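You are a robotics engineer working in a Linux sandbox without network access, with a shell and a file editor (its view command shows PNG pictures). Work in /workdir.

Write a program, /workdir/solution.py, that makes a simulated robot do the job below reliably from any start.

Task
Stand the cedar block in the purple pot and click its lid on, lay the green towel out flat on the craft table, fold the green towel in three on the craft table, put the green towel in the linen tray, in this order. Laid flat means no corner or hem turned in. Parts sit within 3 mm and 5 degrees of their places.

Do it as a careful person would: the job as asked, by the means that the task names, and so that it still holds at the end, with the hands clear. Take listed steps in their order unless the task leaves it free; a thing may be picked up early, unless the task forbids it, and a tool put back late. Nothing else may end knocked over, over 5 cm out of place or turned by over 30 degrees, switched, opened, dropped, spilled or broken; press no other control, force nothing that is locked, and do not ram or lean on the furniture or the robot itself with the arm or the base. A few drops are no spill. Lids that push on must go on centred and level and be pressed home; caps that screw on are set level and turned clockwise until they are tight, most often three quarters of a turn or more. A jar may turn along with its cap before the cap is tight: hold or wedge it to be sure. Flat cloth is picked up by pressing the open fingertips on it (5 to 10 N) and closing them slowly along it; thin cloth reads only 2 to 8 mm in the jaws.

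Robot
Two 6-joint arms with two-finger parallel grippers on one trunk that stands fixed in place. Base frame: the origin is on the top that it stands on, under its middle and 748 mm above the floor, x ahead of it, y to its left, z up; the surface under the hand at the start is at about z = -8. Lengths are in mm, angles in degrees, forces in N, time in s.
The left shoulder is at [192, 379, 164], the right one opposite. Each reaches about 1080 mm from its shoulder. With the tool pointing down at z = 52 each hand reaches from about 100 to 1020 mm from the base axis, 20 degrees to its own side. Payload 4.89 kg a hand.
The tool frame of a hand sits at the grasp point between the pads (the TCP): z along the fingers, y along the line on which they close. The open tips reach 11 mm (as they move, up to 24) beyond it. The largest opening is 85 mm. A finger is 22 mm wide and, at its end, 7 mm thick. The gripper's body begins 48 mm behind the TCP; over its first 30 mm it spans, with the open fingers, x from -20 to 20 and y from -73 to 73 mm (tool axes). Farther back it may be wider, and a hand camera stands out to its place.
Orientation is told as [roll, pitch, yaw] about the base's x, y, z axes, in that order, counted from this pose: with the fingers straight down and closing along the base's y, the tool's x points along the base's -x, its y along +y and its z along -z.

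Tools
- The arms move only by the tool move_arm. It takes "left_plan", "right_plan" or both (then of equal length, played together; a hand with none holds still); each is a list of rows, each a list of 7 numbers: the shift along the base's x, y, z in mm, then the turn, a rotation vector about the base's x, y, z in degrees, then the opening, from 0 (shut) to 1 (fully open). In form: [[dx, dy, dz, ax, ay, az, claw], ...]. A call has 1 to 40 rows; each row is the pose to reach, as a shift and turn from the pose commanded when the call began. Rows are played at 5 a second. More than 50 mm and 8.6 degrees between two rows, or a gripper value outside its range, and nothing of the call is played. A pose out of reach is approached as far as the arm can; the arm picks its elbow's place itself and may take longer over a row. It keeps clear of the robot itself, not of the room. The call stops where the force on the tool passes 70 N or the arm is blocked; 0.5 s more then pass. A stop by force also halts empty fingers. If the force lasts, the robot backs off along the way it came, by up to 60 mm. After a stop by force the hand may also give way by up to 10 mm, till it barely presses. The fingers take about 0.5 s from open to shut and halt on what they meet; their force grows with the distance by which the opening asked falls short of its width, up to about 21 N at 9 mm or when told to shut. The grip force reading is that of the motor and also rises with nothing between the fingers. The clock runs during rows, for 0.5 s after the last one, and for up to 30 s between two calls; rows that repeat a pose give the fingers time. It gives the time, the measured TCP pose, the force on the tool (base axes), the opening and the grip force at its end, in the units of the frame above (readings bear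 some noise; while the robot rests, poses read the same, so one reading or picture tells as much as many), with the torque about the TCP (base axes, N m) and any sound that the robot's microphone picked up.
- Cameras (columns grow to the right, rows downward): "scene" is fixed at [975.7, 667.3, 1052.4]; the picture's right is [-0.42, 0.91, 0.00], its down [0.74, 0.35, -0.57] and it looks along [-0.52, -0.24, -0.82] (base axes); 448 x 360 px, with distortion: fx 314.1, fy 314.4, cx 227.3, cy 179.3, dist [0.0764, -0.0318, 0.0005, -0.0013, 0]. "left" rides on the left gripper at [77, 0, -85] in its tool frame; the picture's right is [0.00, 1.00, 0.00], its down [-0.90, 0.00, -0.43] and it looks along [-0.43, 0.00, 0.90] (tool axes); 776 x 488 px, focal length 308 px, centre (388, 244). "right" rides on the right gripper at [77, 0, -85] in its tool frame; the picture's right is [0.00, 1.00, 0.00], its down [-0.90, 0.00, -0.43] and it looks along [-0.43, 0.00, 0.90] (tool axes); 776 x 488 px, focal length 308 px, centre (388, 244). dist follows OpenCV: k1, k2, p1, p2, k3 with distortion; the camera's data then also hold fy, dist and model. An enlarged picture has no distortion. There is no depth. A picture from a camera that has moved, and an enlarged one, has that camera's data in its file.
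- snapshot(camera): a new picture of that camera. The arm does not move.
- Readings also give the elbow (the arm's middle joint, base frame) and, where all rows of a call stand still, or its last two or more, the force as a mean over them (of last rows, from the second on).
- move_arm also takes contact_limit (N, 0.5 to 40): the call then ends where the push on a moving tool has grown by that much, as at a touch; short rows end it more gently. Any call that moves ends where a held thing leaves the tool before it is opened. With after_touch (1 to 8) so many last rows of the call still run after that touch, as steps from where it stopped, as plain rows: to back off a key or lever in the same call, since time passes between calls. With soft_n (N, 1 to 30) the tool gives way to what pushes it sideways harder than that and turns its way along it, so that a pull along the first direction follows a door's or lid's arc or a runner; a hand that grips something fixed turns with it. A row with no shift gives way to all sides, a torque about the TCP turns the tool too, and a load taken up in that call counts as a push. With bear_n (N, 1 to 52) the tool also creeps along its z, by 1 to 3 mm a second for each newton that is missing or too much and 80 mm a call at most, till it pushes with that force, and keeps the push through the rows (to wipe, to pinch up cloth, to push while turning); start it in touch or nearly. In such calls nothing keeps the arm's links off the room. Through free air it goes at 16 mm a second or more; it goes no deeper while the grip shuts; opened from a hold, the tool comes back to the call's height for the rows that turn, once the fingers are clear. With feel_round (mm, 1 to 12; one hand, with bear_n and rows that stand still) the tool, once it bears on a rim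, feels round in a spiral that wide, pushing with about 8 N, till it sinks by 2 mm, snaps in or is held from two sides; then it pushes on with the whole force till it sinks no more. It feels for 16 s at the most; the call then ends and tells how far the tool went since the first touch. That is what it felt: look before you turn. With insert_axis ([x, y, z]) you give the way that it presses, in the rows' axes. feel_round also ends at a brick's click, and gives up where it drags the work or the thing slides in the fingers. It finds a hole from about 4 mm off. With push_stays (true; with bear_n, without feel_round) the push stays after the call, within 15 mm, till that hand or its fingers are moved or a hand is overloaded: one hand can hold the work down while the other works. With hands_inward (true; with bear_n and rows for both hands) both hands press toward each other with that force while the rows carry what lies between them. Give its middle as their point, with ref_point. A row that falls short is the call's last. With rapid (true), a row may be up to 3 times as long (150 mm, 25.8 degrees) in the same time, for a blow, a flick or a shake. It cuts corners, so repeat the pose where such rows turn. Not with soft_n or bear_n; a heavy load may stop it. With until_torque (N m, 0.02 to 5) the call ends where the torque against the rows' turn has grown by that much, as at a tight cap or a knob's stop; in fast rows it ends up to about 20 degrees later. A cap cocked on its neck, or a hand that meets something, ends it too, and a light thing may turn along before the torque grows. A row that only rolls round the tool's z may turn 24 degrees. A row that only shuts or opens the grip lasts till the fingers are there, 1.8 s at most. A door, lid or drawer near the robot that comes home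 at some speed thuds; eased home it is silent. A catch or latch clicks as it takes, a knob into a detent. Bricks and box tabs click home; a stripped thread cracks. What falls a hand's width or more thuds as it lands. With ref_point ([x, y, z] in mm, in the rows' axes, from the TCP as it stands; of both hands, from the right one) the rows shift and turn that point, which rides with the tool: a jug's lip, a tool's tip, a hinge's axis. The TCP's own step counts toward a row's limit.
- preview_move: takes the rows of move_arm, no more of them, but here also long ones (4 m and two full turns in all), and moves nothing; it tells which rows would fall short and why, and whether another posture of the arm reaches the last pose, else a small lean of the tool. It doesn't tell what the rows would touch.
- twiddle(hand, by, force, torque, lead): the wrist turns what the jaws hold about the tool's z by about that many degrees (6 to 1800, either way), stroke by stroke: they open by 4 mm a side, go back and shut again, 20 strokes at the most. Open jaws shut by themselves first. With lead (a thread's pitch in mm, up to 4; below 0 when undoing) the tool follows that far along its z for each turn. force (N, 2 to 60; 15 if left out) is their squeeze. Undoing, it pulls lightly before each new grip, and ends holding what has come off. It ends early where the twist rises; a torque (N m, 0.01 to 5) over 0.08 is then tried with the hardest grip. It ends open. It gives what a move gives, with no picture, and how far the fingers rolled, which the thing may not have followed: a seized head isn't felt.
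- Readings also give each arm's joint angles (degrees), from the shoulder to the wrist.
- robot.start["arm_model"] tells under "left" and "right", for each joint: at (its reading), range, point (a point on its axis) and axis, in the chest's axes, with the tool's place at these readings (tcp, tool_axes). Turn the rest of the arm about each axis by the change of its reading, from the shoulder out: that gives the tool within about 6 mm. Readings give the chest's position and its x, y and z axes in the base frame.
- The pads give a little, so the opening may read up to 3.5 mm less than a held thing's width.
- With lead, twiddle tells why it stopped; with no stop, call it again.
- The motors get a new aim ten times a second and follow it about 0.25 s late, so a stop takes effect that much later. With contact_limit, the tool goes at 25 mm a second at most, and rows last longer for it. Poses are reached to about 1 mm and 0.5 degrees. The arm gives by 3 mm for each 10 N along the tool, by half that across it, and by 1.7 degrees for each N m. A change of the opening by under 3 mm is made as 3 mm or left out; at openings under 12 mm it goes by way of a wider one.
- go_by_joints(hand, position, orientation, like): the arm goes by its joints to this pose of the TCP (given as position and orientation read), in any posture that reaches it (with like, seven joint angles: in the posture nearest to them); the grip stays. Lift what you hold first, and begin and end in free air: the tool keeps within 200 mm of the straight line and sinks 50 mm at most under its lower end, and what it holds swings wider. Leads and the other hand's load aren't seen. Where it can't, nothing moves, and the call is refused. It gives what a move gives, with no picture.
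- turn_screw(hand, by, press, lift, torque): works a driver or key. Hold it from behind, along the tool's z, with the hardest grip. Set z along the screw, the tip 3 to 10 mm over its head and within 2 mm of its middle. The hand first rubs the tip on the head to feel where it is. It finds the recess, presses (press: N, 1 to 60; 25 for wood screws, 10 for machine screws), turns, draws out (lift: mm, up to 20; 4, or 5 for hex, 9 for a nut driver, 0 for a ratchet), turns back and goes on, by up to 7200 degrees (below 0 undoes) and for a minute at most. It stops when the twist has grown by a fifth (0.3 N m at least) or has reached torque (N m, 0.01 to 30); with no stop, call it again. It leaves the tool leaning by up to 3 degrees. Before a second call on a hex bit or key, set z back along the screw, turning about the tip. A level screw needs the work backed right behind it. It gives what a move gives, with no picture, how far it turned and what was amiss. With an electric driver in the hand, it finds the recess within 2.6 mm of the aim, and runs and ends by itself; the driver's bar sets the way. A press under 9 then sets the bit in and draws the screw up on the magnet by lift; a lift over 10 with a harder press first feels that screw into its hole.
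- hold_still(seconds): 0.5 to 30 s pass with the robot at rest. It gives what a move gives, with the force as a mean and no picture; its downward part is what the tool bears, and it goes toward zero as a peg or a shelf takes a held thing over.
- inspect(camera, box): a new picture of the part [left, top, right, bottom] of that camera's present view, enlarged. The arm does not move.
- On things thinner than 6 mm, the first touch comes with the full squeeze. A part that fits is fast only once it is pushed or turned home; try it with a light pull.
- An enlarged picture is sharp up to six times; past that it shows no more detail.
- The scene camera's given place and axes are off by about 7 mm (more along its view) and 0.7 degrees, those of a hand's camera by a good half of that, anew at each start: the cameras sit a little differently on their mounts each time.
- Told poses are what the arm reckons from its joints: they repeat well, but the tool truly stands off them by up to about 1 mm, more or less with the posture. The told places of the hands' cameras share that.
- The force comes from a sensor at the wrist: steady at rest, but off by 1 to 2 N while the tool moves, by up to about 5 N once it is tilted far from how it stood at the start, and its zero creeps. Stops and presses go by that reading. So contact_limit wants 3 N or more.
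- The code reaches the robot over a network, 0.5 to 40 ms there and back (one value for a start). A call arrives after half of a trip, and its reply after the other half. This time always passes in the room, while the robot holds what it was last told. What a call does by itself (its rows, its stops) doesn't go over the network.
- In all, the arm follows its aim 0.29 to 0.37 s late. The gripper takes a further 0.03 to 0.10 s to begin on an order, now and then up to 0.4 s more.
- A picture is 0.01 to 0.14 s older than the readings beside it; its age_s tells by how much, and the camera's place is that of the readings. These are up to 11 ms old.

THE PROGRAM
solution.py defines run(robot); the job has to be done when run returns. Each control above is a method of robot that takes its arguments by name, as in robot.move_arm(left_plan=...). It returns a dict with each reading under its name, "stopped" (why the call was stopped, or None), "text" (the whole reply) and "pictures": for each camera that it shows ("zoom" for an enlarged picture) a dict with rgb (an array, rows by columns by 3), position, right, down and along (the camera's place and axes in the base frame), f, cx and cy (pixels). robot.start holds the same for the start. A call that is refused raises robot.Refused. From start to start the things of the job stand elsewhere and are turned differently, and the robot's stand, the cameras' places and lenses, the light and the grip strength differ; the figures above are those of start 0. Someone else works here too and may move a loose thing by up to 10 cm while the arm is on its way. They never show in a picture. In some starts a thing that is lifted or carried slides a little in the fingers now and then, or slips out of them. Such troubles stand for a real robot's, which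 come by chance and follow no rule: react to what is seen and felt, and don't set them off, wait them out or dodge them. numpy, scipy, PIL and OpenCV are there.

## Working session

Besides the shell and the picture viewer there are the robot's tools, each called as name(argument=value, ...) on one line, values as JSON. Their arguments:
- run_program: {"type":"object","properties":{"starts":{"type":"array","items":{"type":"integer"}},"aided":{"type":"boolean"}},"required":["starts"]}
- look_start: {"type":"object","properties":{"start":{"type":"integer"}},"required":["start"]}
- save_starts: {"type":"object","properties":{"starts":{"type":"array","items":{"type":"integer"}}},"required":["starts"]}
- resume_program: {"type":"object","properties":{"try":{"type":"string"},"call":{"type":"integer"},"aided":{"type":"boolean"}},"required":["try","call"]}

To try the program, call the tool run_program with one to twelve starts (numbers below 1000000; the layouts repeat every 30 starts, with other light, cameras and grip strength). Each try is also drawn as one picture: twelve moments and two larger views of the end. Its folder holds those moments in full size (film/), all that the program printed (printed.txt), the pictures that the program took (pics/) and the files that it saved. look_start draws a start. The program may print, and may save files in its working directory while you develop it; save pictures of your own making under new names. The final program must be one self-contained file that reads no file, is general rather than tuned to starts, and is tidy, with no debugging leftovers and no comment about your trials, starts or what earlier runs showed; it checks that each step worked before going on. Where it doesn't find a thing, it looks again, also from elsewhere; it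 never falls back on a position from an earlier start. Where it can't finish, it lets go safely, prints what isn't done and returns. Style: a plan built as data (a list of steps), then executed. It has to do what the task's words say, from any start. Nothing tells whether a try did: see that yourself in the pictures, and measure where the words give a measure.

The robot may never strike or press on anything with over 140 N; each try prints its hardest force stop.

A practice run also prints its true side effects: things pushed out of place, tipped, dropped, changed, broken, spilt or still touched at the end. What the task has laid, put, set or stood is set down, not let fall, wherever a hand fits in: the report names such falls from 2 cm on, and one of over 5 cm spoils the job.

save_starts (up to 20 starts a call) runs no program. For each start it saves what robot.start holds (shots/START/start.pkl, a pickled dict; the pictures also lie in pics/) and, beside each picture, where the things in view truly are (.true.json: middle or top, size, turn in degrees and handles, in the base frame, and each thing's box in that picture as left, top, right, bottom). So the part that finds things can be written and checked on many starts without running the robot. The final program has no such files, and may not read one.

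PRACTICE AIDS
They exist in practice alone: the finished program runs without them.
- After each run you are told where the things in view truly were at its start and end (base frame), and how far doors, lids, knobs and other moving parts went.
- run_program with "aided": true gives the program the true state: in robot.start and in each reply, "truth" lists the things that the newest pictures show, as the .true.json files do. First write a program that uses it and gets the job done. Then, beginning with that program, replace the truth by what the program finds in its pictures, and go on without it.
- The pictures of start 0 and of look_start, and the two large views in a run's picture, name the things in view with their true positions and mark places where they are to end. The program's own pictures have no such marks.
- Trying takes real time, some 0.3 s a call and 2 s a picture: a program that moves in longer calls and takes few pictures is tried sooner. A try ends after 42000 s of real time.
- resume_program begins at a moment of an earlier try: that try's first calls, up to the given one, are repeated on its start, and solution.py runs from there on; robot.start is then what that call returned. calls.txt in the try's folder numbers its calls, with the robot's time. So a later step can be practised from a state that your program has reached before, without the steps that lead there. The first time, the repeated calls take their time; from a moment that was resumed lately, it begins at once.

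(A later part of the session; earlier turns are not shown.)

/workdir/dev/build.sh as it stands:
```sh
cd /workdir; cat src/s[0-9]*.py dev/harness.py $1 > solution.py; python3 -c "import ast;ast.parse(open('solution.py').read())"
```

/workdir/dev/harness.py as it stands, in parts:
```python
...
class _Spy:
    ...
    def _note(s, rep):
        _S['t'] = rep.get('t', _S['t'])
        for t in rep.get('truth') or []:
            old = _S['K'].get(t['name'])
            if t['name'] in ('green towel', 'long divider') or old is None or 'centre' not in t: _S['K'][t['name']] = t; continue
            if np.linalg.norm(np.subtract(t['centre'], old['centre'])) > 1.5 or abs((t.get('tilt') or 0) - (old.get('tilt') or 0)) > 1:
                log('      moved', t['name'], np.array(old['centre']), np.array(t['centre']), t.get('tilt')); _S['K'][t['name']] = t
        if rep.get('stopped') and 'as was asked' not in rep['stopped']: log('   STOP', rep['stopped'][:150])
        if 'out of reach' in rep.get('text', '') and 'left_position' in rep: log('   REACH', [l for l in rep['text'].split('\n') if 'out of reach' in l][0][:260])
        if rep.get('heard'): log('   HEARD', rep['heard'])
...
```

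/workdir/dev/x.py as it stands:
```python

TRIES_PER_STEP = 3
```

run_program(starts=[208,209,210,211,212,213,214,215,216,217])

```text
start 208: the program ran to its end; ended at 351 s after 187 calls; force stops 0; side effects: none; picture: runs/038_start208/film.png
truly, at the start (base frame, mm): moth guard pot middle [284.0, 209.0, 11.0], turned 172.0 degrees; cedar block middle [292.0, 285.0, 13.0], turned -107.0 degrees; vented lid middle [244.0, 127.0, 10.0], turned -107.0 degrees; green towel middle [344.0, -53.0, 14.0], its own corners [[277.0, -80.0, -5.0], [311.0, -155.0, -5.0], [349.0, -119.0, 8.0], [487.0, 97.0, 6.0]], 30% lying open; linen top [383.0, -474.0, -2.0], turned -93.0 degrees; small yellow t-shirt middle [639.0, 284.0, 24.0], its own corners (two of the hem, then the upper outer ends) [[560.0, 288.0, -6.0], [632.0, 288.0, -6.0], [677.0, 180.0, -7.0], [593.0, 366.0, -7.0]], the middle of its top edge [719.0, 252.0, -3.0], 21% lying open; linen tray middle [383.0, -474.0, 10.0], turned -93.0 degrees; little grey board middle [269.0, 208.0, -2.0], turned -107.0 degrees; bead organiser red lid middle [843.0, 280.0, 38.0], turned to -0.0 degrees (shut 0.0, open 110.0)
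truly, at the end (base frame, mm): moth guard pot middle [284.0, 210.0, 11.0], turned 172.0 degrees; vented lid middle [284.0, 210.0, 29.0], turned -107.0 degrees; green towel middle [366.0, -465.0, 8.0], its own corners [[509.0, -553.0, 23.0], [221.0, -532.0, 28.0], [225.0, -380.0, 7.0], [516.0, -418.0, 7.0]], 33% lying open; craft table top [304.0, -121.0, -8.0], turned -96.0 degrees; linen top [383.0, -474.0, -2.0], turned -93.0 degrees; linen tray middle [383.0, -474.0, 10.0], turned -93.0 degrees; small yellow t-shirt middle [639.0, 284.0, 24.0], its own corners (two of the hem, then the upper outer ends) [[560.0, 288.0, -6.0], [632.0, 288.0, -6.0], [677.0, 180.0, -7.0], [593.0, 366.0, -7.0]], the middle of its top edge [719.0, 252.0, -3.0], 21% lying open; little grey board middle [269.0, 208.0, -2.0], turned -107.0 degrees
truly, parts that move: bead organiser red lid turns from 0 (shut) to 110 (open) degrees: -0 at the start, -0 to -0 on the way, -0 at the end; bead organiser orange lid turns from 0 (shut) to 110 (open) degrees: -0 at the start, -0 to -0 on the way, -0 at the end; bead organiser yellow lid turns from 0 (shut) to 110 (open) degrees: -0 at the start, -0 to -0 on the way, -0 at the end
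All steps are done.

start 209: the program ran to its end; ended at 1438 s after 610 calls; force stops 0; side effects: none; picture: runs/038_start209/film.png
truly, at the start (base frame, mm): moth guard pot middle [298.0, 346.0, 13.0], turned -95.0 degrees; cedar block middle [289.0, 409.0, 15.0], turned 58.0 degrees; vented lid middle [290.0, 261.0, 12.0], turned -95.0 degrees; green towel middle [412.0, 104.0, 17.0], its own corners [[340.0, 51.0, -3.0], [403.0, -9.0, -3.0], [454.0, 28.0, 1.0], [496.0, 287.0, 5.0]], 30% lying open; linen top [412.0, -317.0, 0.0], turned -92.0 degrees; small yellow t-shirt middle [655.0, 429.0, 26.0], its own corners (two of the hem, then the upper outer ends) [[576.0, 430.0, -4.0], [648.0, 433.0, -4.0], [698.0, 328.0, -5.0], [605.0, 509.0, -5.0]], the middle of its top edge [737.0, 401.0, -1.0], 21% lying open; little grey board middle [298.0, 346.0, 0.0], turned -95.0 degrees; linen tray middle [412.0, -317.0, 12.0], turned -92.0 degrees; sock organiser middle [555.0, -5.0, -117.0], turned -94.0 degrees; beige project tray middle [555.0, -5.0, -133.0], turned -94.0 degrees; bead organiser red lid middle [859.0, 435.0, 40.0], turned to -0.0 degrees (shut 0.0, open 110.0)
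truly, at the end (base frame, mm): moth guard pot middle [297.0, 346.0, 13.0], turned -95.0 degrees; vented lid middle [297.0, 346.0, 31.0], turned -95.0 degrees; green towel middle [469.0, 59.0, 5.0], its own corners [[589.0, -95.0, -3.0], [745.0, 143.0, 6.0], [343.0, 12.0, -3.0], [187.0, 64.0, -3.0]], 56% lying open; craft table top [340.0, 8.0, -6.0], turned -94.0 degrees; linen top [412.0, -317.0, 0.0], turned -92.0 degrees; small yellow t-shirt middle [655.0, 429.0, 26.0], its own corners (two of the hem, then the upper outer ends) [[576.0, 430.0, -4.0], [648.0, 433.0, -4.0], [698.0, 328.0, -5.0], [605.0, 509.0, -5.0]], the middle of its top edge [737.0, 401.0, -1.0], 21% lying open; sock organiser middle [555.0, -5.0, -117.0], turned -94.0 degrees; bead organiser red lid middle [859.0, 435.0, 40.0], turned to -0.0 degrees (shut 0.0, open 110.0); beige project tray middle [555.0, -5.0, -133.0], turned -94.0 degrees; bead organiser orange lid middle [898.0, 433.0, 40.0], turned to -0.0 degrees (shut 0.0, open 110.0); bead organiser yellow lid middle [938.0, 431.0, 40.0], turned to -0.0 degrees (shut 0.0, open 110.0); bead organiser middle [958.0, 431.0, 26.0], turned -4.0 degrees; bead organiser green lid middle [977.0, 428.0, 40.0], turned to -0.0 degrees (shut 0.0, open 110.0); bead organiser blue lid middle [1017.0, 426.0, 40.0], turned to -0.0 degrees (shut 0.0, open 110.0); linen tray middle [412.0, -317.0, 12.0], turned -92.0 degrees; green project tray middle [555.0, -5.0, -258.0], turned -94.0 degrees
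truly, parts that move: bead organiser red lid turns from 0 (shut) to 110 (open) degrees: -0 at the start, -0 to -0 on the way, -0 at the end; bead organiser orange lid turns from 0 (shut) to 110 (open) degrees: -0 at the start, -0 to -0 on the way, -0 at the end; bead organiser yellow lid turns from 0 (shut) to 110 (open) degrees: -0 at the start, -0 to -0 on the way, -0 at the end; bead organiser green lid turns from 0 (shut) to 110 (open) degrees: -0 at the start, -0 to -0 on the way, -0 at the end; bead organiser blue lid turns from 0 (shut) to 110 (open) degrees: -0 at the start, -0 to -0 on the way, -0 at the end
lay the towel out flat: a pose was out of reach
lay the towel out flat: a pose was out of reach
while letting go: a pose was out of reach
while letting go: a pose was out of reach
while letting go: a pose was out of reach
put it in the linen tray: the linen tray was not found
fold its far third over: the first fold came out crooked
fold its near third over: the second fold came out crooked
lay the towel out flat: a pose was out of reach
lay the towel out flat: the corner is not where it was
lay the towel out flat: the corner next to the held one was not found
lay the towel out flat: the corner next to the held one was not found
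Not done: lay the towel out flat; fold its far third over; fold its near third over; put it in the linen tray

start 210: the program ran to its end; ended at 596 s after 269 calls; force stops 0; side effects: wj towel is still touched; picture: runs/038_start210/film.png
truly, at the start (base frame, mm): moth guard pot middle [304.0, 341.0, 17.0], turned -100.0 degrees; cedar block middle [297.0, 432.0, 19.0], turned 81.0 degrees; vented lid middle [289.0, 257.0, 15.0], turned -100.0 degrees; green towel middle [413.0, 57.0, 20.0], its own corners [[349.0, 12.0, 1.0], [403.0, -55.0, 1.0], [434.0, -18.0, 5.0], [513.0, 234.0, 11.0]], 28% lying open; linen top [349.0, -316.0, 4.0], turned -104.0 degrees; linen tray middle [349.0, -316.0, 15.0], turned -104.0 degrees
truly, at the end (base frame, mm): moth guard pot middle [304.0, 341.0, 17.0], turned -100.0 degrees; vented lid middle [304.0, 341.0, 34.0], turned -99.0 degrees; green towel middle [611.0, 39.0, 62.0], its own corners [[707.0, -73.0, 7.0], [750.0, -4.0, 261.0], [432.0, -65.0, 1.0], [369.0, 85.0, 1.0]], 39% lying open; craft table top [337.0, 22.0, -2.0], turned -96.0 degrees; linen top [349.0, -316.0, 4.0], turned -104.0 degrees; little grey board middle [304.0, 341.0, 3.0], turned -100.0 degrees; beige project tray middle [551.0, 0.0, -129.0], turned -96.0 degrees; linen tray middle [349.0, -316.0, 15.0], turned -104.0 degrees; green project tray middle [551.0, 0.0, -255.0], turned -96.0 degrees
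truly, parts that move: bead organiser red lid turns from 0 (shut) to 110 (open) degrees: -0 at the start, -0 to -0 on the way, -0 at the end
lay the towel out flat: a pose was out of reach
lay the towel out flat: a pose was out of reach
lay the towel out flat: a pose was out of reach
lay the towel out flat: a pose was out of reach
while letting go: a pose was out of reach
while letting go: a pose was out of reach
while letting go: a pose was out of reach
lay the towel out flat: a pose was out of reach
lay the towel out flat: a pose was out of reach
while letting go: a pose was out of reach
while letting go: a pose was out of reach
while letting go: a pose was out of reach
Not done: lay the towel out flat; fold its far third over; fold its near third over; put it in the linen tray

start 211: the program ran to its end; ended at 394 s after 200 calls; force stops 0; side effects: none; picture: runs/038_start211/film.png
truly, at the start (base frame, mm): moth guard pot middle [267.0, 193.0, 10.0], turned -84.0 degrees; cedar block middle [280.0, 297.0, 12.0], turned 67.0 degrees; vented lid middle [276.0, 108.0, 9.0], turned -84.0 degrees; green towel middle [366.0, -86.0, 17.0], its own corners [[299.0, -121.0, -6.0], [334.0, -194.0, -6.0], [332.0, -150.0, 65.0], [502.0, 45.0, 21.0]], 22% lying open; linen top [356.0, -491.0, -3.0], turned -102.0 degrees; small yellow t-shirt middle [630.0, 291.0, 23.0], its own corners (two of the hem, then the upper outer ends) [[551.0, 289.0, -7.0], [624.0, 295.0, -7.0], [676.0, 191.0, -8.0], [578.0, 370.0, -8.0]], the middle of its top edge [713.0, 265.0, -4.0], 21% lying open; pink sock roll middle [674.0, 110.0, -115.0], turned 108.0 degrees; little grey board middle [267.0, 193.0, -3.0], turned -84.0 degrees; blue sock roll middle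 [671.0, 25.0, -115.0], turned 61.0 degrees; white sock roll middle [677.0, 195.0, -115.0], turned 155.0 degrees; bead organiser red lid middle [834.0, 303.0, 37.0], turned to -0.0 degrees (shut 0.0, open 110.0); linen tray middle [356.0, -491.0, 9.0], turned -102.0 degrees; long divider middle [533.0, -437.0, -124.0], turned -2.0 degrees; long divider middle [532.0, -479.0, -124.0], turned -2.0 degrees; bead organiser orange lid middle [873.0, 301.0, 37.0], turned to -0.0 degrees (shut 0.0, open 110.0)
truly, at the end (base frame, mm): moth guard pot middle [267.0, 193.0, 10.0], turned -84.0 degrees; vented lid middle [267.0, 193.0, 28.0], turned -84.0 degrees; green towel middle [349.0, -487.0, 8.0], its own corners [[462.0, -602.0, 23.0], [188.0, -523.0, 26.0], [228.0, -376.0, 8.0], [501.0, -477.0, 23.0]], 33% lying open; craft table top [328.0, -139.0, -9.0], turned -92.0 degrees; linen top [356.0, -491.0, -3.0], turned -102.0 degrees; linen tray middle [356.0, -491.0, 9.0], turned -102.0 degrees; small yellow t-shirt middle [630.0, 291.0, 23.0], its own corners (two of the hem, then the upper outer ends) [[551.0, 289.0, -7.0], [624.0, 295.0, -7.0], [676.0, 191.0, -8.0], [578.0, 370.0, -8.0]], the middle of its top edge [713.0, 265.0, -4.0], 21% lying open; little grey board middle [267.0, 193.0, -3.0], turned -84.0 degrees
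truly, parts that move: bead organiser red lid turns from 0 (shut) to 110 (open) degrees: -0 at the start, -0 to -0 on the way, -0 at the end; bead organiser orange lid turns from 0 (shut) to 110 (open) degrees: -0 at the start, -0 to -0 on the way, -0 at the end
All steps are done.

start 212: the program ran to its end; ended at 473 s after 339 calls; force stops 0; side effects: none; picture: runs/038_start212/film.png
truly, at the start (base frame, mm): moth guard pot middle [220.0, 321.0, 19.0], turned 80.0 degrees; cedar block middle [222.0, 390.0, 21.0], turned -99.0 degrees; vented lid middle [196.0, 228.0, 17.0], turned -99.0 degrees; green towel middle [225.0, 34.0, 23.0], its own corners [[156.0, 5.0, 3.0], [194.0, -70.0, 2.0], [210.0, -65.0, 21.0], [327.0, 194.0, 35.0]], 26% lying open; craft table top [255.0, -8.0, 0.0], turned -91.0 degrees; linen top [397.0, -344.0, 6.0], turned -95.0 degrees; small yellow t-shirt middle [555.0, 424.0, 31.0], its own corners (two of the hem, then the upper outer ends) [[476.0, 421.0, 1.0], [548.0, 428.0, 1.0], [601.0, 324.0, 1.0], [502.0, 502.0, 1.0]], the middle of its top edge [638.0, 399.0, 5.0], 21% lying open; bead organiser red lid middle [758.0, 437.0, 45.0], turned to -0.0 degrees (shut 0.0, open 110.0); bead organiser orange lid middle [798.0, 436.0, 45.0], turned to -0.0 degrees (shut 0.0, open 110.0); bead organiser yellow lid middle [838.0, 435.0, 45.0], turned to -0.0 degrees (shut 0.0, open 110.0); bead organiser middle [857.0, 437.0, 32.0], turned -1.0 degrees; bead organiser green lid middle [877.0, 434.0, 45.0], turned to -0.0 degrees (shut 0.0, open 110.0); bead organiser blue lid middle [917.0, 433.0, 45.0], turned to -0.0 degrees (shut 0.0, open 110.0); linen tray middle [397.0, -344.0, 17.0], turned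 -95.0 degrees; little grey board middle [210.0, 312.0, 5.0], turned -99.0 degrees
truly, at the end (base frame, mm): moth guard pot middle [221.0, 322.0, 19.0], turned 80.0 degrees; vented lid middle [221.0, 322.0, 36.0], turned -100.0 degrees; green towel middle [399.0, -340.0, 15.0], its own corners [[534.0, -434.0, 35.0], [247.0, -405.0, 20.0], [260.0, -259.0, 17.0], [549.0, -290.0, 15.0]], 34% lying open; craft table top [255.0, -8.0, 0.0], turned -91.0 degrees; linen top [397.0, -344.0, 6.0], turned -95.0 degrees; linen tray middle [397.0, -344.0, 17.0], turned -95.0 degrees; small yellow t-shirt middle [555.0, 424.0, 31.0], its own corners (two of the hem, then the upper outer ends) [[476.0, 421.0, 1.0], [548.0, 428.0, 1.0], [601.0, 324.0, 1.0], [502.0, 502.0, 1.0]], the middle of its top edge [638.0, 399.0, 5.0], 21% lying open
truly, parts that move: bead organiser red lid turns from 0 (shut) to 110 (open) degrees: -0 at the start, -0 to -0 on the way, -0 at the end; bead organiser orange lid turns from 0 (shut) to 110 (open) degrees: -0 at the start, -0 to -0 on the way, -0 at the end; bead organiser yellow lid turns from 0 (shut) to 110 (open) degrees: -0 at the start, -0 to -0 on the way, -0 at the end; bead organiser green lid turns from 0 (shut) to 110 (open) degrees: -0 at the start, -0 to -0 on the way, -0 at the end; bead organiser blue lid turns from 0 (shut) to 110 (open) degrees: -0 at the start, -0 to -0 on the way, -0 at the end
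stand the cedar block in the pot: the cedar block does not stay put
stand the cedar block in the pot: the cedar block does not stay put
All steps are done.

start 213: the program ran to its end; ended at 360 s after 190 calls; force stops 0; side effects: none; picture: runs/038_start213/film.png
truly, at the start (base frame, mm): moth guard pot middle [267.0, 307.0, 19.0], turned -88.0 degrees; cedar block middle [237.0, 392.0, 21.0], turned -21.0 degrees; vented lid middle [270.0, 222.0, 17.0], turned -88.0 degrees; green towel middle [369.0, 46.0, 22.0], its own corners [[309.0, 3.0, 2.0], [364.0, -64.0, 2.0], [389.0, -29.0, 25.0], [481.0, 213.0, 15.0]], 30% lying open; linen top [469.0, -348.0, 6.0], turned -86.0 degrees; linen tray middle [469.0, -348.0, 17.0], turned -86.0 degrees
truly, at the end (base frame, mm): moth guard pot middle [261.0, 338.0, 19.0], turned -87.0 degrees; vented lid middle [261.0, 338.0, 36.0], turned -88.0 degrees; green towel middle [474.0, -346.0, 15.0], its own corners [[622.0, -427.0, 39.0], [333.0, -425.0, 18.0], [328.0, -275.0, 17.0], [618.0, -281.0, 19.0]], 33% lying open; craft table top [315.0, -3.0, 0.0], turned -87.0 degrees; linen top [469.0, -348.0, 6.0], turned -86.0 degrees; small yellow t-shirt middle [582.0, 450.0, 31.0], its own corners (two of the hem, then the upper outer ends) [[503.0, 441.0, 1.0], [575.0, 453.0, 1.0], [636.0, 353.0, 1.0], [523.0, 524.0, 1.0]], the middle of its top edge [666.0, 431.0, 5.0], 21% lying open; linen tray middle [469.0, -348.0, 17.0], turned -86.0 degrees; little grey board middle [267.0, 307.0, 5.0], turned -88.0 degrees
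truly, parts that move: bead organiser red lid turns from 0 (shut) to 110 (open) degrees: -0 at the start, -0 to -0 on the way, -0 at the end; bead organiser orange lid turns from 0 (shut) to 110 (open) degrees: -0 at the start, -0 to -0 on the way, -0 at the end
All steps are done.

start 214: the program ran to its end; ended at 417 s after 215 calls; force stops 0; side effects: none; picture: runs/038_start214/film.png
truly, at the start (base frame, mm): moth guard pot middle [292.0, 305.0, 12.0], turned -88.0 degrees; cedar block middle [278.0, 396.0, 14.0], turned 145.0 degrees; vented lid middle [295.0, 220.0, 11.0], turned -88.0 degrees; green towel middle [324.0, 55.0, 16.0], its own corners [[259.0, 22.0, -4.0], [302.0, -50.0, -4.0], [333.0, -32.0, 12.0], [453.0, 215.0, 7.0]], 30% lying open; craft table top [337.0, -12.0, -7.0], turned -91.0 degrees; linen top [364.0, -371.0, -1.0], turned -73.0 degrees; linen tray middle [364.0, -371.0, 11.0], turned -73.0 degrees
truly, at the end (base frame, mm): moth guard pot middle [295.0, 306.0, 12.0], turned -89.0 degrees; vented lid middle [295.0, 306.0, 30.0], turned -89.0 degrees; green towel middle [363.0, -369.0, 10.0], its own corners [[519.0, -399.0, 25.0], [246.0, -480.0, 15.0], [201.0, -344.0, 10.0], [485.0, -271.0, 11.0]], 33% lying open; craft table top [337.0, -12.0, -7.0], turned -91.0 degrees; linen top [364.0, -371.0, -1.0], turned -73.0 degrees; linen tray middle [364.0, -371.0, 11.0], turned -73.0 degrees; small yellow t-shirt middle [631.0, 423.0, 25.0], its own corners (two of the hem, then the upper outer ends) [[552.0, 420.0, -5.0], [625.0, 427.0, -5.0], [679.0, 324.0, -6.0], [578.0, 501.0, -6.0]], the middle of its top edge [715.0, 399.0, -2.0], 21% lying open; little grey board middle [292.0,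 306.0, -1.0], turned -88.0 degrees
truly, parts that move: bead organiser red lid turns from 0 (shut) to 110 (open) degrees: -0 at the start, -0 to -0 on the way, -0 at the end; bead organiser orange lid turns from 0 (shut) to 110 (open) degrees: -0 at the start, -0 to -0 on the way, -0 at the end; bead organiser yellow lid turns from 0 (shut) to 110 (open) degrees: -0 at the start, -0 to -0 on the way, -0 at the end; bead organiser green lid turns from 0 (shut) to 110 (open) degrees: -0 at the start, -0 to -0 on the way, -0 at the end; bead organiser blue lid turns from 0 (shut) to 110 (open) degrees: -0 at the start, -0 to -0 on the way, -0 at the end
All steps are done.

start 215: the program ran to its end; ended at 369 s after 188 calls; force stops 0; side effects: none; picture: runs/038_start215/film.png
truly, at the start (base frame, mm): moth guard pot middle [288.0, 255.0, 15.0], turned -67.0 degrees; cedar block middle [257.0, 329.0, 17.0], turned -67.0 degrees; vented lid middle [308.0, 179.0, 13.0], turned 29.0 degrees; green towel middle [319.0, -38.0, 18.0], its own corners [[251.0, -70.0, -1.0], [289.0, -143.0, -2.0], [410.0, -160.0, 12.0], [443.0, 124.0, 11.0]], 33% lying open; craft table top [348.0, -76.0, -4.0], turned -91.0 degrees; linen top [402.0, -418.0, 2.0], turned -91.0 degrees; small yellow t-shirt middle [640.0, 360.0, 27.0], its own corners (two of the hem, then the upper outer ends) [[561.0, 357.0, -3.0], [633.0, 364.0, -3.0], [688.0, 261.0, -3.0], [586.0, 438.0, -3.0]], the middle of its top edge [723.0, 337.0, 1.0], 21% lying open; bead organiser red lid middle [843.0, 377.0, 41.0], turned to -0.0 degrees (shut 0.0, open 110.0); little grey board middle [288.0, 255.0, 1.0], turned -67.0 degrees; linen tray middle [402.0, -418.0, 13.0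], turned -91.0 degrees; long divider middle [560.0, -369.0, -119.0], turned -1.0 degrees; white sock roll middle [689.0, 265.0, -110.0], turned 156.0 degrees; bead organiser orange lid middle [883.0, 377.0, 41.0], turned to -0.0 degrees (shut 0.0, open 110.0); long divider middle [559.0, -411.0, -119.0], turned -1.0 degrees; pink sock roll middle [688.0, 180.0, -110.0], turned 109.0 degrees; bead organiser yellow lid middle [923.0, 376.0, 41.0], turned to -0.0 degrees (shut 0.0, open 110.0)
truly, at the end (base frame, mm): moth guard pot middle [289.0, 257.0, 15.0], turned -67.0 degrees; vented lid middle [289.0, 257.0, 32.0], turned 30.0 degrees; green towel middle [403.0, -422.0, 11.0], its own corners [[539.0, -515.0, 26.0], [255.0, -499.0, 21.0], [257.0, -347.0, 10.0], [553.0, -365.0, 10.0]], 35% lying open; craft table top [348.0, -76.0, -4.0], turned -91.0 degrees; linen top [402.0, -418.0, 2.0], turned -91.0 degrees; linen tray middle [402.0, -418.0, 13.0], turned -91.0 degrees; small yellow t-shirt middle [640.0, 360.0, 27.0], its own corners (two of the hem, then the upper outer ends) [[561.0, 357.0, -3.0], [633.0, 364.0, -3.0], [688.0, 261.0, -3.0], [586.0, 438.0, -3.0]], the middle of its top edge [723.0, 337.0, 1.0], 21% lying open; little grey board middle [288.0, 255.0, 1.0], turned -67.0 degrees
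truly, parts that move: bead organiser red lid turns from 0 (shut) to 110 (open) degrees: -0 at the start, -0 to -0 on the way, -0 at the end; bead organiser orange lid turns from 0 (shut) to 110 (open) degrees: -0 at the start, -0 to -0 on the way, -0 at the end; bead organiser yellow lid turns from 0 (shut) to 110 (open) degrees: -0 at the start, -0 to -0 on the way, -0 at the end
All steps are done.

start 216: the program ran to its end; ended at 407 s after 215 calls; force stops 0; side effects: none; picture: runs/038_start216/film.png
truly, at the start (base frame, mm): moth guard pot middle [238.0, 321.0, 19.0], turned -79.0 degrees; cedar block middle [194.0, 405.0, 21.0], turned 12.0 degrees; vented lid middle [254.0, 238.0, 17.0], turned -79.0 degrees; green towel middle [351.0, 89.0, 22.0], its own corners [[285.0, 50.0, 3.0], [331.0, -19.0, 3.0], [451.0, -25.0, 27.0], [466.0, 258.0, 15.0]], 34% lying open; craft table top [321.0, 15.0, 0.0], turned -86.0 degrees; linen top [422.0, -323.0, 6.0], turned -80.0 degrees; linen tray middle [422.0, -323.0, 17.0], turned -80.0 degrees
truly, at the end (base frame, mm): moth guard pot middle [235.0, 352.0, 19.0], turned -79.0 degrees; vented lid middle [235.0, 352.0, 36.0], turned -79.0 degrees; green towel middle [421.0, -325.0, 16.0], its own corners [[580.0, -365.0, 40.0], [305.0, -427.0, 27.0], [264.0, -284.0, 18.0], [554.0, -237.0, 16.0]], 33% lying open; craft table top [321.0, 15.0, 0.0], turned -86.0 degrees; linen top [422.0, -323.0, 6.0], turned -80.0 degrees; linen tray middle [422.0, -323.0, 17.0], turned -80.0 degrees; small yellow t-shirt middle [579.0, 472.0, 32.0], its own corners (two of the hem, then the upper outer ends) [[500.0, 462.0, 1.0], [572.0, 475.0, 1.0], [635.0, 377.0, 1.0], [519.0, 545.0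, 1.0]], the middle of its top edge [664.0, 455.0, 5.0], 21% lying open
truly, parts that move: bead organiser red lid turns from 0 (shut) to 110 (open) degrees: -0 at the start, -0 to -0 on the way, -0 at the end
All steps are done.

start 217: the program ran to its end; ended at 569 s after 273 calls; force stops 1, the hardest at 70 N; side effects: none; picture: runs/038_start217/film.png
truly, at the start (base frame, mm): moth guard pot middle [284.0, 289.0, 14.0], turned -96.0 degrees; cedar block middle [293.0, 368.0, 16.0], turned -96.0 degrees; vented lid middle [275.0, 204.0, 13.0], turned -96.0 degrees; green towel middle [401.0, 43.0, 20.0], its own corners [[333.0, 5.0, -2.0], [376.0, -70.0, -2.0], [363.0, -36.0, 54.0], [488.0, 208.0, 14.0]], 24% lying open; craft table top [323.0, -33.0, -5.0], turned -97.0 degrees; linen top [322.0, -397.0, 1.0], turned -95.0 degrees; small yellow t-shirt middle [662.0, 368.0, 27.0], its own corners (two of the hem, then the upper outer ends) [[583.0, 374.0, -3.0], [656.0, 373.0, -3.0], [699.0, 264.0, -4.0], [617.0, 451.0, -4.0]], the middle of its top edge [743.0, 336.0, 0.0], 21% lying open; little grey board middle [284.0, 289.0, 1.0], turned -96.0 degrees; linen tray middle [322.0, -397.0, 13.0], turned -95.0 degrees
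truly, at the end (base frame, mm): moth guard pot middle [284.0, 289.0, 14.0], turned -96.0 degrees; vented lid middle [284.0, 289.0, 32.0], turned -97.0 degrees; green towel middle [342.0, -401.0, 13.0], its own corners [[207.0, -331.0, 24.0], [500.0, -357.0, 16.0], [476.0, -494.0, 34.0], [197.0, -467.0, 34.0]], 32% lying open; craft table top [323.0, -33.0, -5.0], turned -97.0 degrees; linen top [322.0, -397.0, 1.0], turned -95.0 degrees; linen tray middle [322.0, -397.0, 13.0], turned -95.0 degrees; small yellow t-shirt middle [662.0, 368.0, 27.0], its own corners (two of the hem, then the upper outer ends) [[583.0, 374.0, -3.0], [656.0, 373.0, -3.0], [699.0, 264.0, -4.0], [617.0, 451.0, -4.0]], the middle of its top edge [743.0, 336.0, 0.0], 21% lying open; little grey board middle [284.0, 289.0, 1.0], turned -96.0 degrees
truly, parts that move: bead organiser red lid turns from 0 (shut) to 110 (open) degrees: -0 at the start, -0 to -0 on the way, -0 at the end; bead organiser orange lid turns from 0 (shut) to 110 (open) degrees: -0 at the start, -0 to -0 on the way, -0 at the end; bead organiser yellow lid turns from 0 (shut) to 110 (open) degrees: -0 at the start, -0 to -0 on the way, -0 at the end; bead organiser green lid turns from 0 (shut) to 110 (open) degrees: -0 at the start, -0 to -0 on the way, -0 at the end
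lay the towel out flat: the corner next to the held one was not found
fold its near third over: stopped in row 6 (right hand): the force on the tool passed its limit at 70 N (the readings are from after the stop); the commanded pose is now the measured one
All steps are done.
```

View /workdir/runs/038_start210/film.png

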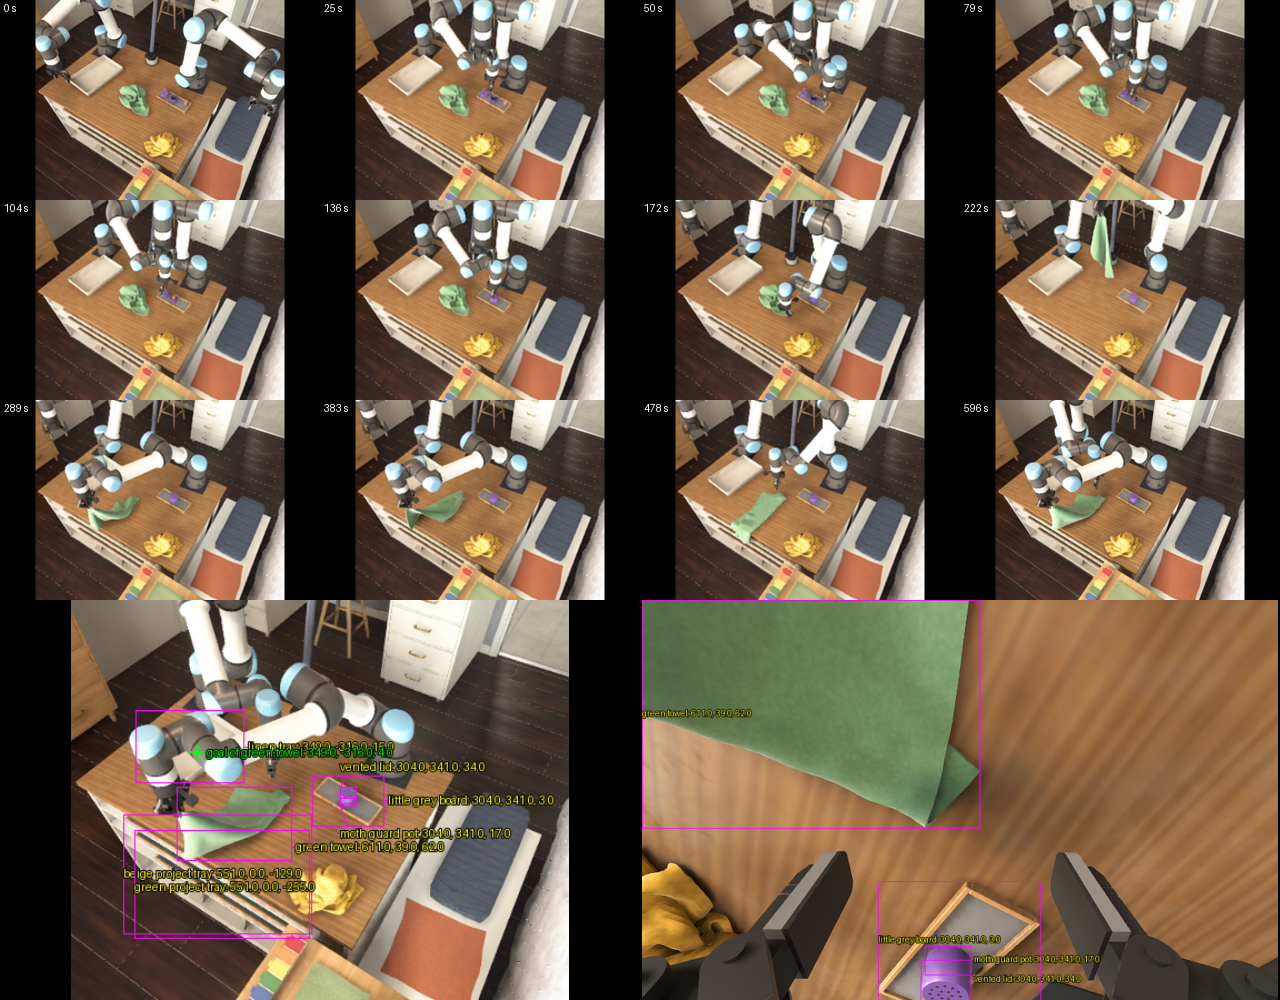

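```bash
cd /workdir && ls runs/038_start210 runs/038_start210/pics | head -80; sed -n 90,135p runs/038_start210/calls.txt | cut -c1-220
```

```text
runs/038_start210:
calls.txt
film
film.png
pics
printed.txt
solution.py

runs/038_start210/pics:
000_left.json
000_left.png
000_right.json
000_right.png
000_scene.json
000_scene.png
002_left.json
002_left.png
003_right.json
003_right.png
014_right.json
014_right.png
017_right.json
017_right.png
021_right.json
021_right.png
024_right.json
024_right.png
028_right.json
028_right.png
031_right.json
031_right.png
035_right.json
035_right.png
039_right.json
039_right.png
042_right.json
042_right.png
046_right.json
046_right.png
053_right.json
053_right.png
064_right.json
064_right.png
067_right.json
067_right.png
082_right.json
082_right.png
086_right.json
086_right.png
089_right.json
089_right.png
093_right.json
093_right.png
100_right.json
100_right.png
110_right.json
110_right.png
121_right.json
121_right.png
124_left.json
124_left.png
125_right.json
125_right.png
130_right.json
130_right.png
135_left.json
135_left.png
147_right.json
147_right.png
167_right.json
167_right.png
171_left.json
171_left.png
185_right.json
185_right.png
205_right.json
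205_right.png
209_left.json
209_left.png
219_right.json
90 127.1 s snapshot
91 127.2 s preview_move
92 131.3 s move_arm
93 133.7 s move_arm
94 135.6 s move_arm
95 137.5 s move_arm
96 139.0 s move_arm
97 139.0 s preview_move
98 143.3 s move_arm
99 143.3 s snapshot
100 148.5 s move_arm
101 150.6 s move_arm
102 150.6 s snapshot
103 150.7 s snapshot
104 155.0 s move_arm
105 155.0 s preview_move
106 159.5 s move_arm
107 159.5 s snapshot
108 163.4 s move_arm
109 163.4 s preview_move
110 166.1 s move_arm
111 166.1 s snapshot
112 168.6 s move_arm
113 172.2 s move_arm
114 175.9 s move_arm
115 179.6 s move_arm
116 184.4 s move_arm
117 190.5 s move_arm
118 190.5 s preview_move
119 194.2 s move_arm
120 194.2 s snapshot
121 196.9 s move_arm
122 198.6 s move_arm
123 202.3 s move_arm
124 206.0 s move_arm
125 209.3 s move_arm
126 210.7 s move_arm
127 210.7 s preview_move
128 211.6 s move_arm
129 215.3 s move_arm
130 221.6 s move_arm
131 228.1 s move_arm
132 229.8 s move_arm
133 232.4 s move_arm
134 236.1 s move_arm
135 236.1 s preview_move
```

```bash
cd /workdir && sed -i 's/\[0\]\[:260\]/[0][:420]/' dev/harness.py && sh dev/build.sh dev/x.py
```

```text
(no output)
```

run_program(starts=[209,210,212,217], aided=true)

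```text
start 209: the program ran to its end; ended at 723 s after 351 calls; force stops 0; side effects: none; picture: runs/039_start209/film.png
truly, at the start (base frame, mm): moth guard pot middle [298.0, 346.0, 13.0], turned -95.0 degrees; cedar block middle [289.0, 409.0, 15.0], turned 58.0 degrees; vented lid middle [290.0, 261.0, 12.0], turned -95.0 degrees; green towel middle [412.0, 104.0, 17.0], its own corners [[340.0, 51.0, -3.0], [403.0, -9.0, -3.0], [454.0, 28.0, 1.0], [496.0, 287.0, 5.0]], 30% lying open; linen top [412.0, -317.0, 0.0], turned -92.0 degrees; small yellow t-shirt middle [655.0, 429.0, 26.0], its own corners (two of the hem, then the upper outer ends) [[576.0, 430.0, -4.0], [648.0, 433.0, -4.0], [698.0, 328.0, -5.0], [605.0, 509.0, -5.0]], the middle of its top edge [737.0, 401.0, -1.0], 21% lying open; little grey board middle [298.0, 346.0, 0.0], turned -95.0 degrees; linen tray middle [412.0, -317.0, 12.0], turned -92.0 degrees; sock organiser middle [555.0, -5.0, -117.0], turned -94.0 degrees; beige project tray middle [555.0, -5.0, -133.0], turned -94.0 degrees; bead organiser red lid middle [859.0, 435.0, 40.0], turned to -0.0 degrees (shut 0.0, open 110.0)
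truly, at the end (base frame, mm): moth guard pot middle [297.0, 346.0, 13.0], turned -95.0 degrees; vented lid middle [297.0, 346.0, 31.0], turned -95.0 degrees; green towel middle [478.0, 62.0, 1.0], its own corners [[354.0, -134.0, 1.0], [198.0, 115.0, 1.0], [588.0, -17.0, -3.0], [759.0, 133.0, -3.0]], 64% lying open; craft table top [340.0, 8.0, -6.0], turned -94.0 degrees; linen top [412.0, -317.0, 0.0], turned -92.0 degrees; small yellow t-shirt middle [655.0, 429.0, 26.0], its own corners (two of the hem, then the upper outer ends) [[576.0, 430.0, -4.0], [648.0, 433.0, -4.0], [698.0, 328.0, -5.0], [605.0, 509.0, -5.0]], the middle of its top edge [737.0, 401.0, -1.0], 21% lying open; sock organiser middle [555.0, -5.0, -117.0], turned -94.0 degrees; bead organiser red lid middle [859.0, 435.0, 40.0], turned to -0.0 degrees (shut 0.0, open 110.0); beige project tray middle [555.0, -5.0, -133.0], turned -94.0 degrees; bead organiser orange lid middle [898.0, 433.0, 40.0], turned to -0.0 degrees (shut 0.0, open 110.0); bead organiser yellow lid middle [938.0, 431.0, 40.0], turned to -0.0 degrees (shut 0.0, open 110.0); bead organiser middle [958.0, 431.0, 26.0], turned -4.0 degrees; bead organiser green lid middle [977.0, 428.0, 40.0], turned to -0.0 degrees (shut 0.0, open 110.0); bead organiser blue lid middle [1017.0, 426.0, 40.0], turned to -0.0 degrees (shut 0.0, open 110.0); linen tray middle [412.0, -317.0, 12.0], turned -92.0 degrees; green project tray middle [555.0, -5.0, -258.0], turned -94.0 degrees
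truly, parts that move: bead organiser red lid turns from 0 (shut) to 110 (open) degrees: -0 at the start, -0 to -0 on the way, -0 at the end; bead organiser orange lid turns from 0 (shut) to 110 (open) degrees: -0 at the start, -0 to -0 on the way, -0 at the end; bead organiser yellow lid turns from 0 (shut) to 110 (open) degrees: -0 at the start, -0 to -0 on the way, -0 at the end; bead organiser green lid turns from 0 (shut) to 110 (open) degrees: -0 at the start, -0 to -0 on the way, -0 at the end; bead organiser blue lid turns from 0 (shut) to 110 (open) degrees: -0 at the start, -0 to -0 on the way, -0 at the end; bead organiser purple lid turns from 0 (shut) to 110 (open) degrees: -0 at the start, -0 to -0 on the way, -0 at the end
lay the towel out flat: the corner next to the held one was not found
lay the towel out flat: the corner is not where it was
fold its far third over: the first fold came out crooked
put it in the linen tray: the linen tray was not found
lay the towel out flat: the corner next to the held one was not found
Not done: lay the towel out flat; fold its far third over; fold its near third over; put it in the linen tray

start 210: the program ran to its end; ended at 340 s after 178 calls; force stops 0; side effects: none; picture: runs/039_start210/film.png
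truly, at the start (base frame, mm): moth guard pot middle [304.0, 341.0, 17.0], turned -100.0 degrees; cedar block middle [297.0, 432.0, 19.0], turned 81.0 degrees; vented lid middle [289.0, 257.0, 15.0], turned -100.0 degrees; green towel middle [413.0, 57.0, 20.0], its own corners [[349.0, 12.0, 1.0], [403.0, -55.0, 1.0], [434.0, -18.0, 5.0], [513.0, 234.0, 11.0]], 28% lying open; linen top [349.0, -316.0, 4.0], turned -104.0 degrees; linen tray middle [349.0, -316.0, 15.0], turned -104.0 degrees
truly, at the end (base frame, mm): moth guard pot middle [304.0, 341.0, 17.0], turned -100.0 degrees; vented lid middle [304.0, 341.0, 34.0], turned -100.0 degrees; green towel middle [411.0, 43.0, 11.0], its own corners [[401.0, 77.0, 2.0], [163.0, 32.0, 1.0], [420.0, -24.0, 1.0], [649.0, 15.0, 9.0]], 46% lying open; craft table top [337.0, 22.0, -2.0], turned -96.0 degrees; linen top [349.0, -316.0, 4.0], turned -104.0 degrees; little grey board middle [304.0, 341.0, 3.0], turned -100.0 degrees; linen tray middle [349.0, -316.0, 15.0], turned -104.0 degrees
truly, parts that move: bead organiser red lid turns from 0 (shut) to 110 (open) degrees: -0 at the start, -0 to -0 on the way, -0 at the end
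lay the towel out flat: a pose was out of reach
lay the towel out flat: a pose was out of reach
lay the towel out flat: a pose was out of reach
Not done: lay the towel out flat; fold its far third over; fold its near third over; put it in the linen tray

start 212: the program ran to its end; ended at 385 s after 239 calls; force stops 0; side effects: none; picture: runs/039_start212/film.png
truly, at the start (base frame, mm): moth guard pot middle [220.0, 321.0, 19.0], turned 80.0 degrees; cedar block middle [222.0, 390.0, 21.0], turned -99.0 degrees; vented lid middle [196.0, 228.0, 17.0], turned -99.0 degrees; green towel middle [225.0, 34.0, 23.0], its own corners [[156.0, 5.0, 3.0], [194.0, -70.0, 2.0], [210.0, -65.0, 21.0], [327.0, 194.0, 35.0]], 26% lying open; craft table top [255.0, -8.0, 0.0], turned -91.0 degrees; linen top [397.0, -344.0, 6.0], turned -95.0 degrees; small yellow t-shirt middle [555.0, 424.0, 31.0], its own corners (two of the hem, then the upper outer ends) [[476.0, 421.0, 1.0], [548.0, 428.0, 1.0], [601.0, 324.0, 1.0], [502.0, 502.0, 1.0]], the middle of its top edge [638.0, 399.0, 5.0], 21% lying open; bead organiser red lid middle [758.0, 437.0, 45.0], turned to -0.0 degrees (shut 0.0, open 110.0); bead organiser orange lid middle [798.0, 436.0, 45.0], turned to -0.0 degrees (shut 0.0, open 110.0); bead organiser yellow lid middle [838.0, 435.0, 45.0], turned to -0.0 degrees (shut 0.0, open 110.0); bead organiser middle [857.0, 437.0, 32.0], turned -1.0 degrees; bead organiser green lid middle [877.0, 434.0, 45.0], turned to -0.0 degrees (shut 0.0, open 110.0); bead organiser blue lid middle [917.0, 433.0, 45.0], turned to -0.0 degrees (shut 0.0, open 110.0); linen tray middle [397.0, -344.0, 17.0], turned -95.0 degrees; little grey board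 middle [210.0, 312.0, 5.0], turned -99.0 degrees
truly, at the end (base frame, mm): moth guard pot middle [220.0, 322.0, 19.0], turned 80.0 degrees; vented lid middle [220.0, 322.0, 36.0], turned -99.0 degrees; green towel middle [399.0, -343.0, 15.0], its own corners [[528.0, -446.0, 27.0], [249.0, -405.0, 17.0], [262.0, -256.0, 19.0], [556.0, -297.0, 14.0]], 34% lying open; craft table top [255.0, -8.0, 0.0], turned -91.0 degrees; linen top [397.0, -344.0, 6.0], turned -95.0 degrees; linen tray middle [397.0, -344.0, 17.0], turned -95.0 degrees; small yellow t-shirt middle [555.0, 424.0, 31.0], its own corners (two of the hem, then the upper outer ends) [[476.0, 421.0, 1.0], [548.0, 428.0, 1.0], [601.0, 324.0, 1.0], [502.0, 502.0, 1.0]], the middle of its top edge [638.0, 399.0, 5.0], 21% lying open
truly, parts that move: bead organiser red lid turns from 0 (shut) to 110 (open) degrees: -0 at the start, -0 to -0 on the way, -0 at the end; bead organiser orange lid turns from 0 (shut) to 110 (open) degrees: -0 at the start, -0 to -0 on the way, -0 at the end; bead organiser yellow lid turns from 0 (shut) to 110 (open) degrees: -0 at the start, -0 to -0 on the way, -0 at the end; bead organiser green lid turns from 0 (shut) to 110 (open) degrees: -0 at the start, -0 to -0 on the way, -0 at the end; bead organiser blue lid turns from 0 (shut) to 110 (open) degrees: -0 at the start, -0 to -0 on the way, -0 at the end; bead organiser purple lid turns from 0 (shut) to 110 (open) degrees: -0 at the start, -0 to -0 on the way, -0 at the end
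All steps are done.

start 217: the program ran to its end; ended at 486 s after 240 calls; force stops 0; side effects: none; picture: runs/039_start217/film.png
truly, at the start (base frame, mm): moth guard pot middle [284.0, 289.0, 14.0], turned -96.0 degrees; cedar block middle [293.0, 368.0, 16.0], turned -96.0 degrees; vented lid middle [275.0, 204.0, 13.0], turned -96.0 degrees; green towel middle [401.0, 43.0, 20.0], its own corners [[333.0, 5.0, -2.0], [376.0, -70.0, -2.0], [363.0, -36.0, 54.0], [488.0, 208.0, 14.0]], 24% lying open; craft table top [323.0, -33.0, -5.0], turned -97.0 degrees; linen top [322.0, -397.0, 1.0], turned -95.0 degrees; small yellow t-shirt middle [662.0, 368.0, 27.0], its own corners (two of the hem, then the upper outer ends) [[583.0, 374.0, -3.0], [656.0, 373.0, -3.0], [699.0, 264.0, -4.0], [617.0, 451.0, -4.0]], the middle of its top edge [743.0, 336.0, 0.0], 21% lying open; little grey board middle [284.0, 289.0, 1.0], turned -96.0 degrees; linen tray middle [322.0, -397.0, 13.0], turned -95.0 degrees
truly, at the end (base frame, mm): moth guard pot middle [284.0, 290.0, 14.0], turned -96.0 degrees; vented lid middle [284.0, 290.0, 32.0], turned -97.0 degrees; green towel middle [343.0, -393.0, 12.0], its own corners [[193.0, -309.0, 11.0], [487.0, -349.0, 25.0], [476.0, -484.0, 31.0], [195.0, -447.0, 51.0]], 33% lying open; craft table top [323.0, -33.0, -5.0], turned -97.0 degrees; linen top [322.0, -397.0, 1.0], turned -95.0 degrees; linen tray middle [322.0, -397.0, 13.0], turned -95.0 degrees; small yellow t-shirt middle [662.0, 368.0, 27.0], its own corners (two of the hem, then the upper outer ends) [[583.0, 374.0, -3.0], [656.0, 373.0, -3.0], [699.0, 264.0, -4.0], [617.0, 451.0, -4.0]], the middle of its top edge [743.0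, 336.0, 0.0], 21% lying open; little grey board middle [284.0, 289.0, 1.0], turned -96.0 degrees
truly, parts that move: bead organiser red lid turns from 0 (shut) to 110 (open) degrees: -0 at the start, -0 to -0 on the way, -0 at the end; bead organiser orange lid turns from 0 (shut) to 110 (open) degrees: -0 at the start, -0 to -0 on the way, -0 at the end; bead organiser purple lid turns from 0 (shut) to 110 (open) degrees: -0 at the start, -0 to -0 on the way, -0 at the end; bead organiser yellow lid turns from 0 (shut) to 110 (open) degrees: -0 at the start, -0 to -0 on the way, -0 at the end; bead organiser green lid turns from 0 (shut) to 110 (open) degrees: -0 at the start, -0 to -0 on the way, -0 at the end; bead organiser blue lid turns from 0 (shut) to 110 (open) degrees: -0 at the start, -0 to -0 on the way, -0 at the end
lay the towel out flat: the corner next to the held one was not found
All steps are done.
```

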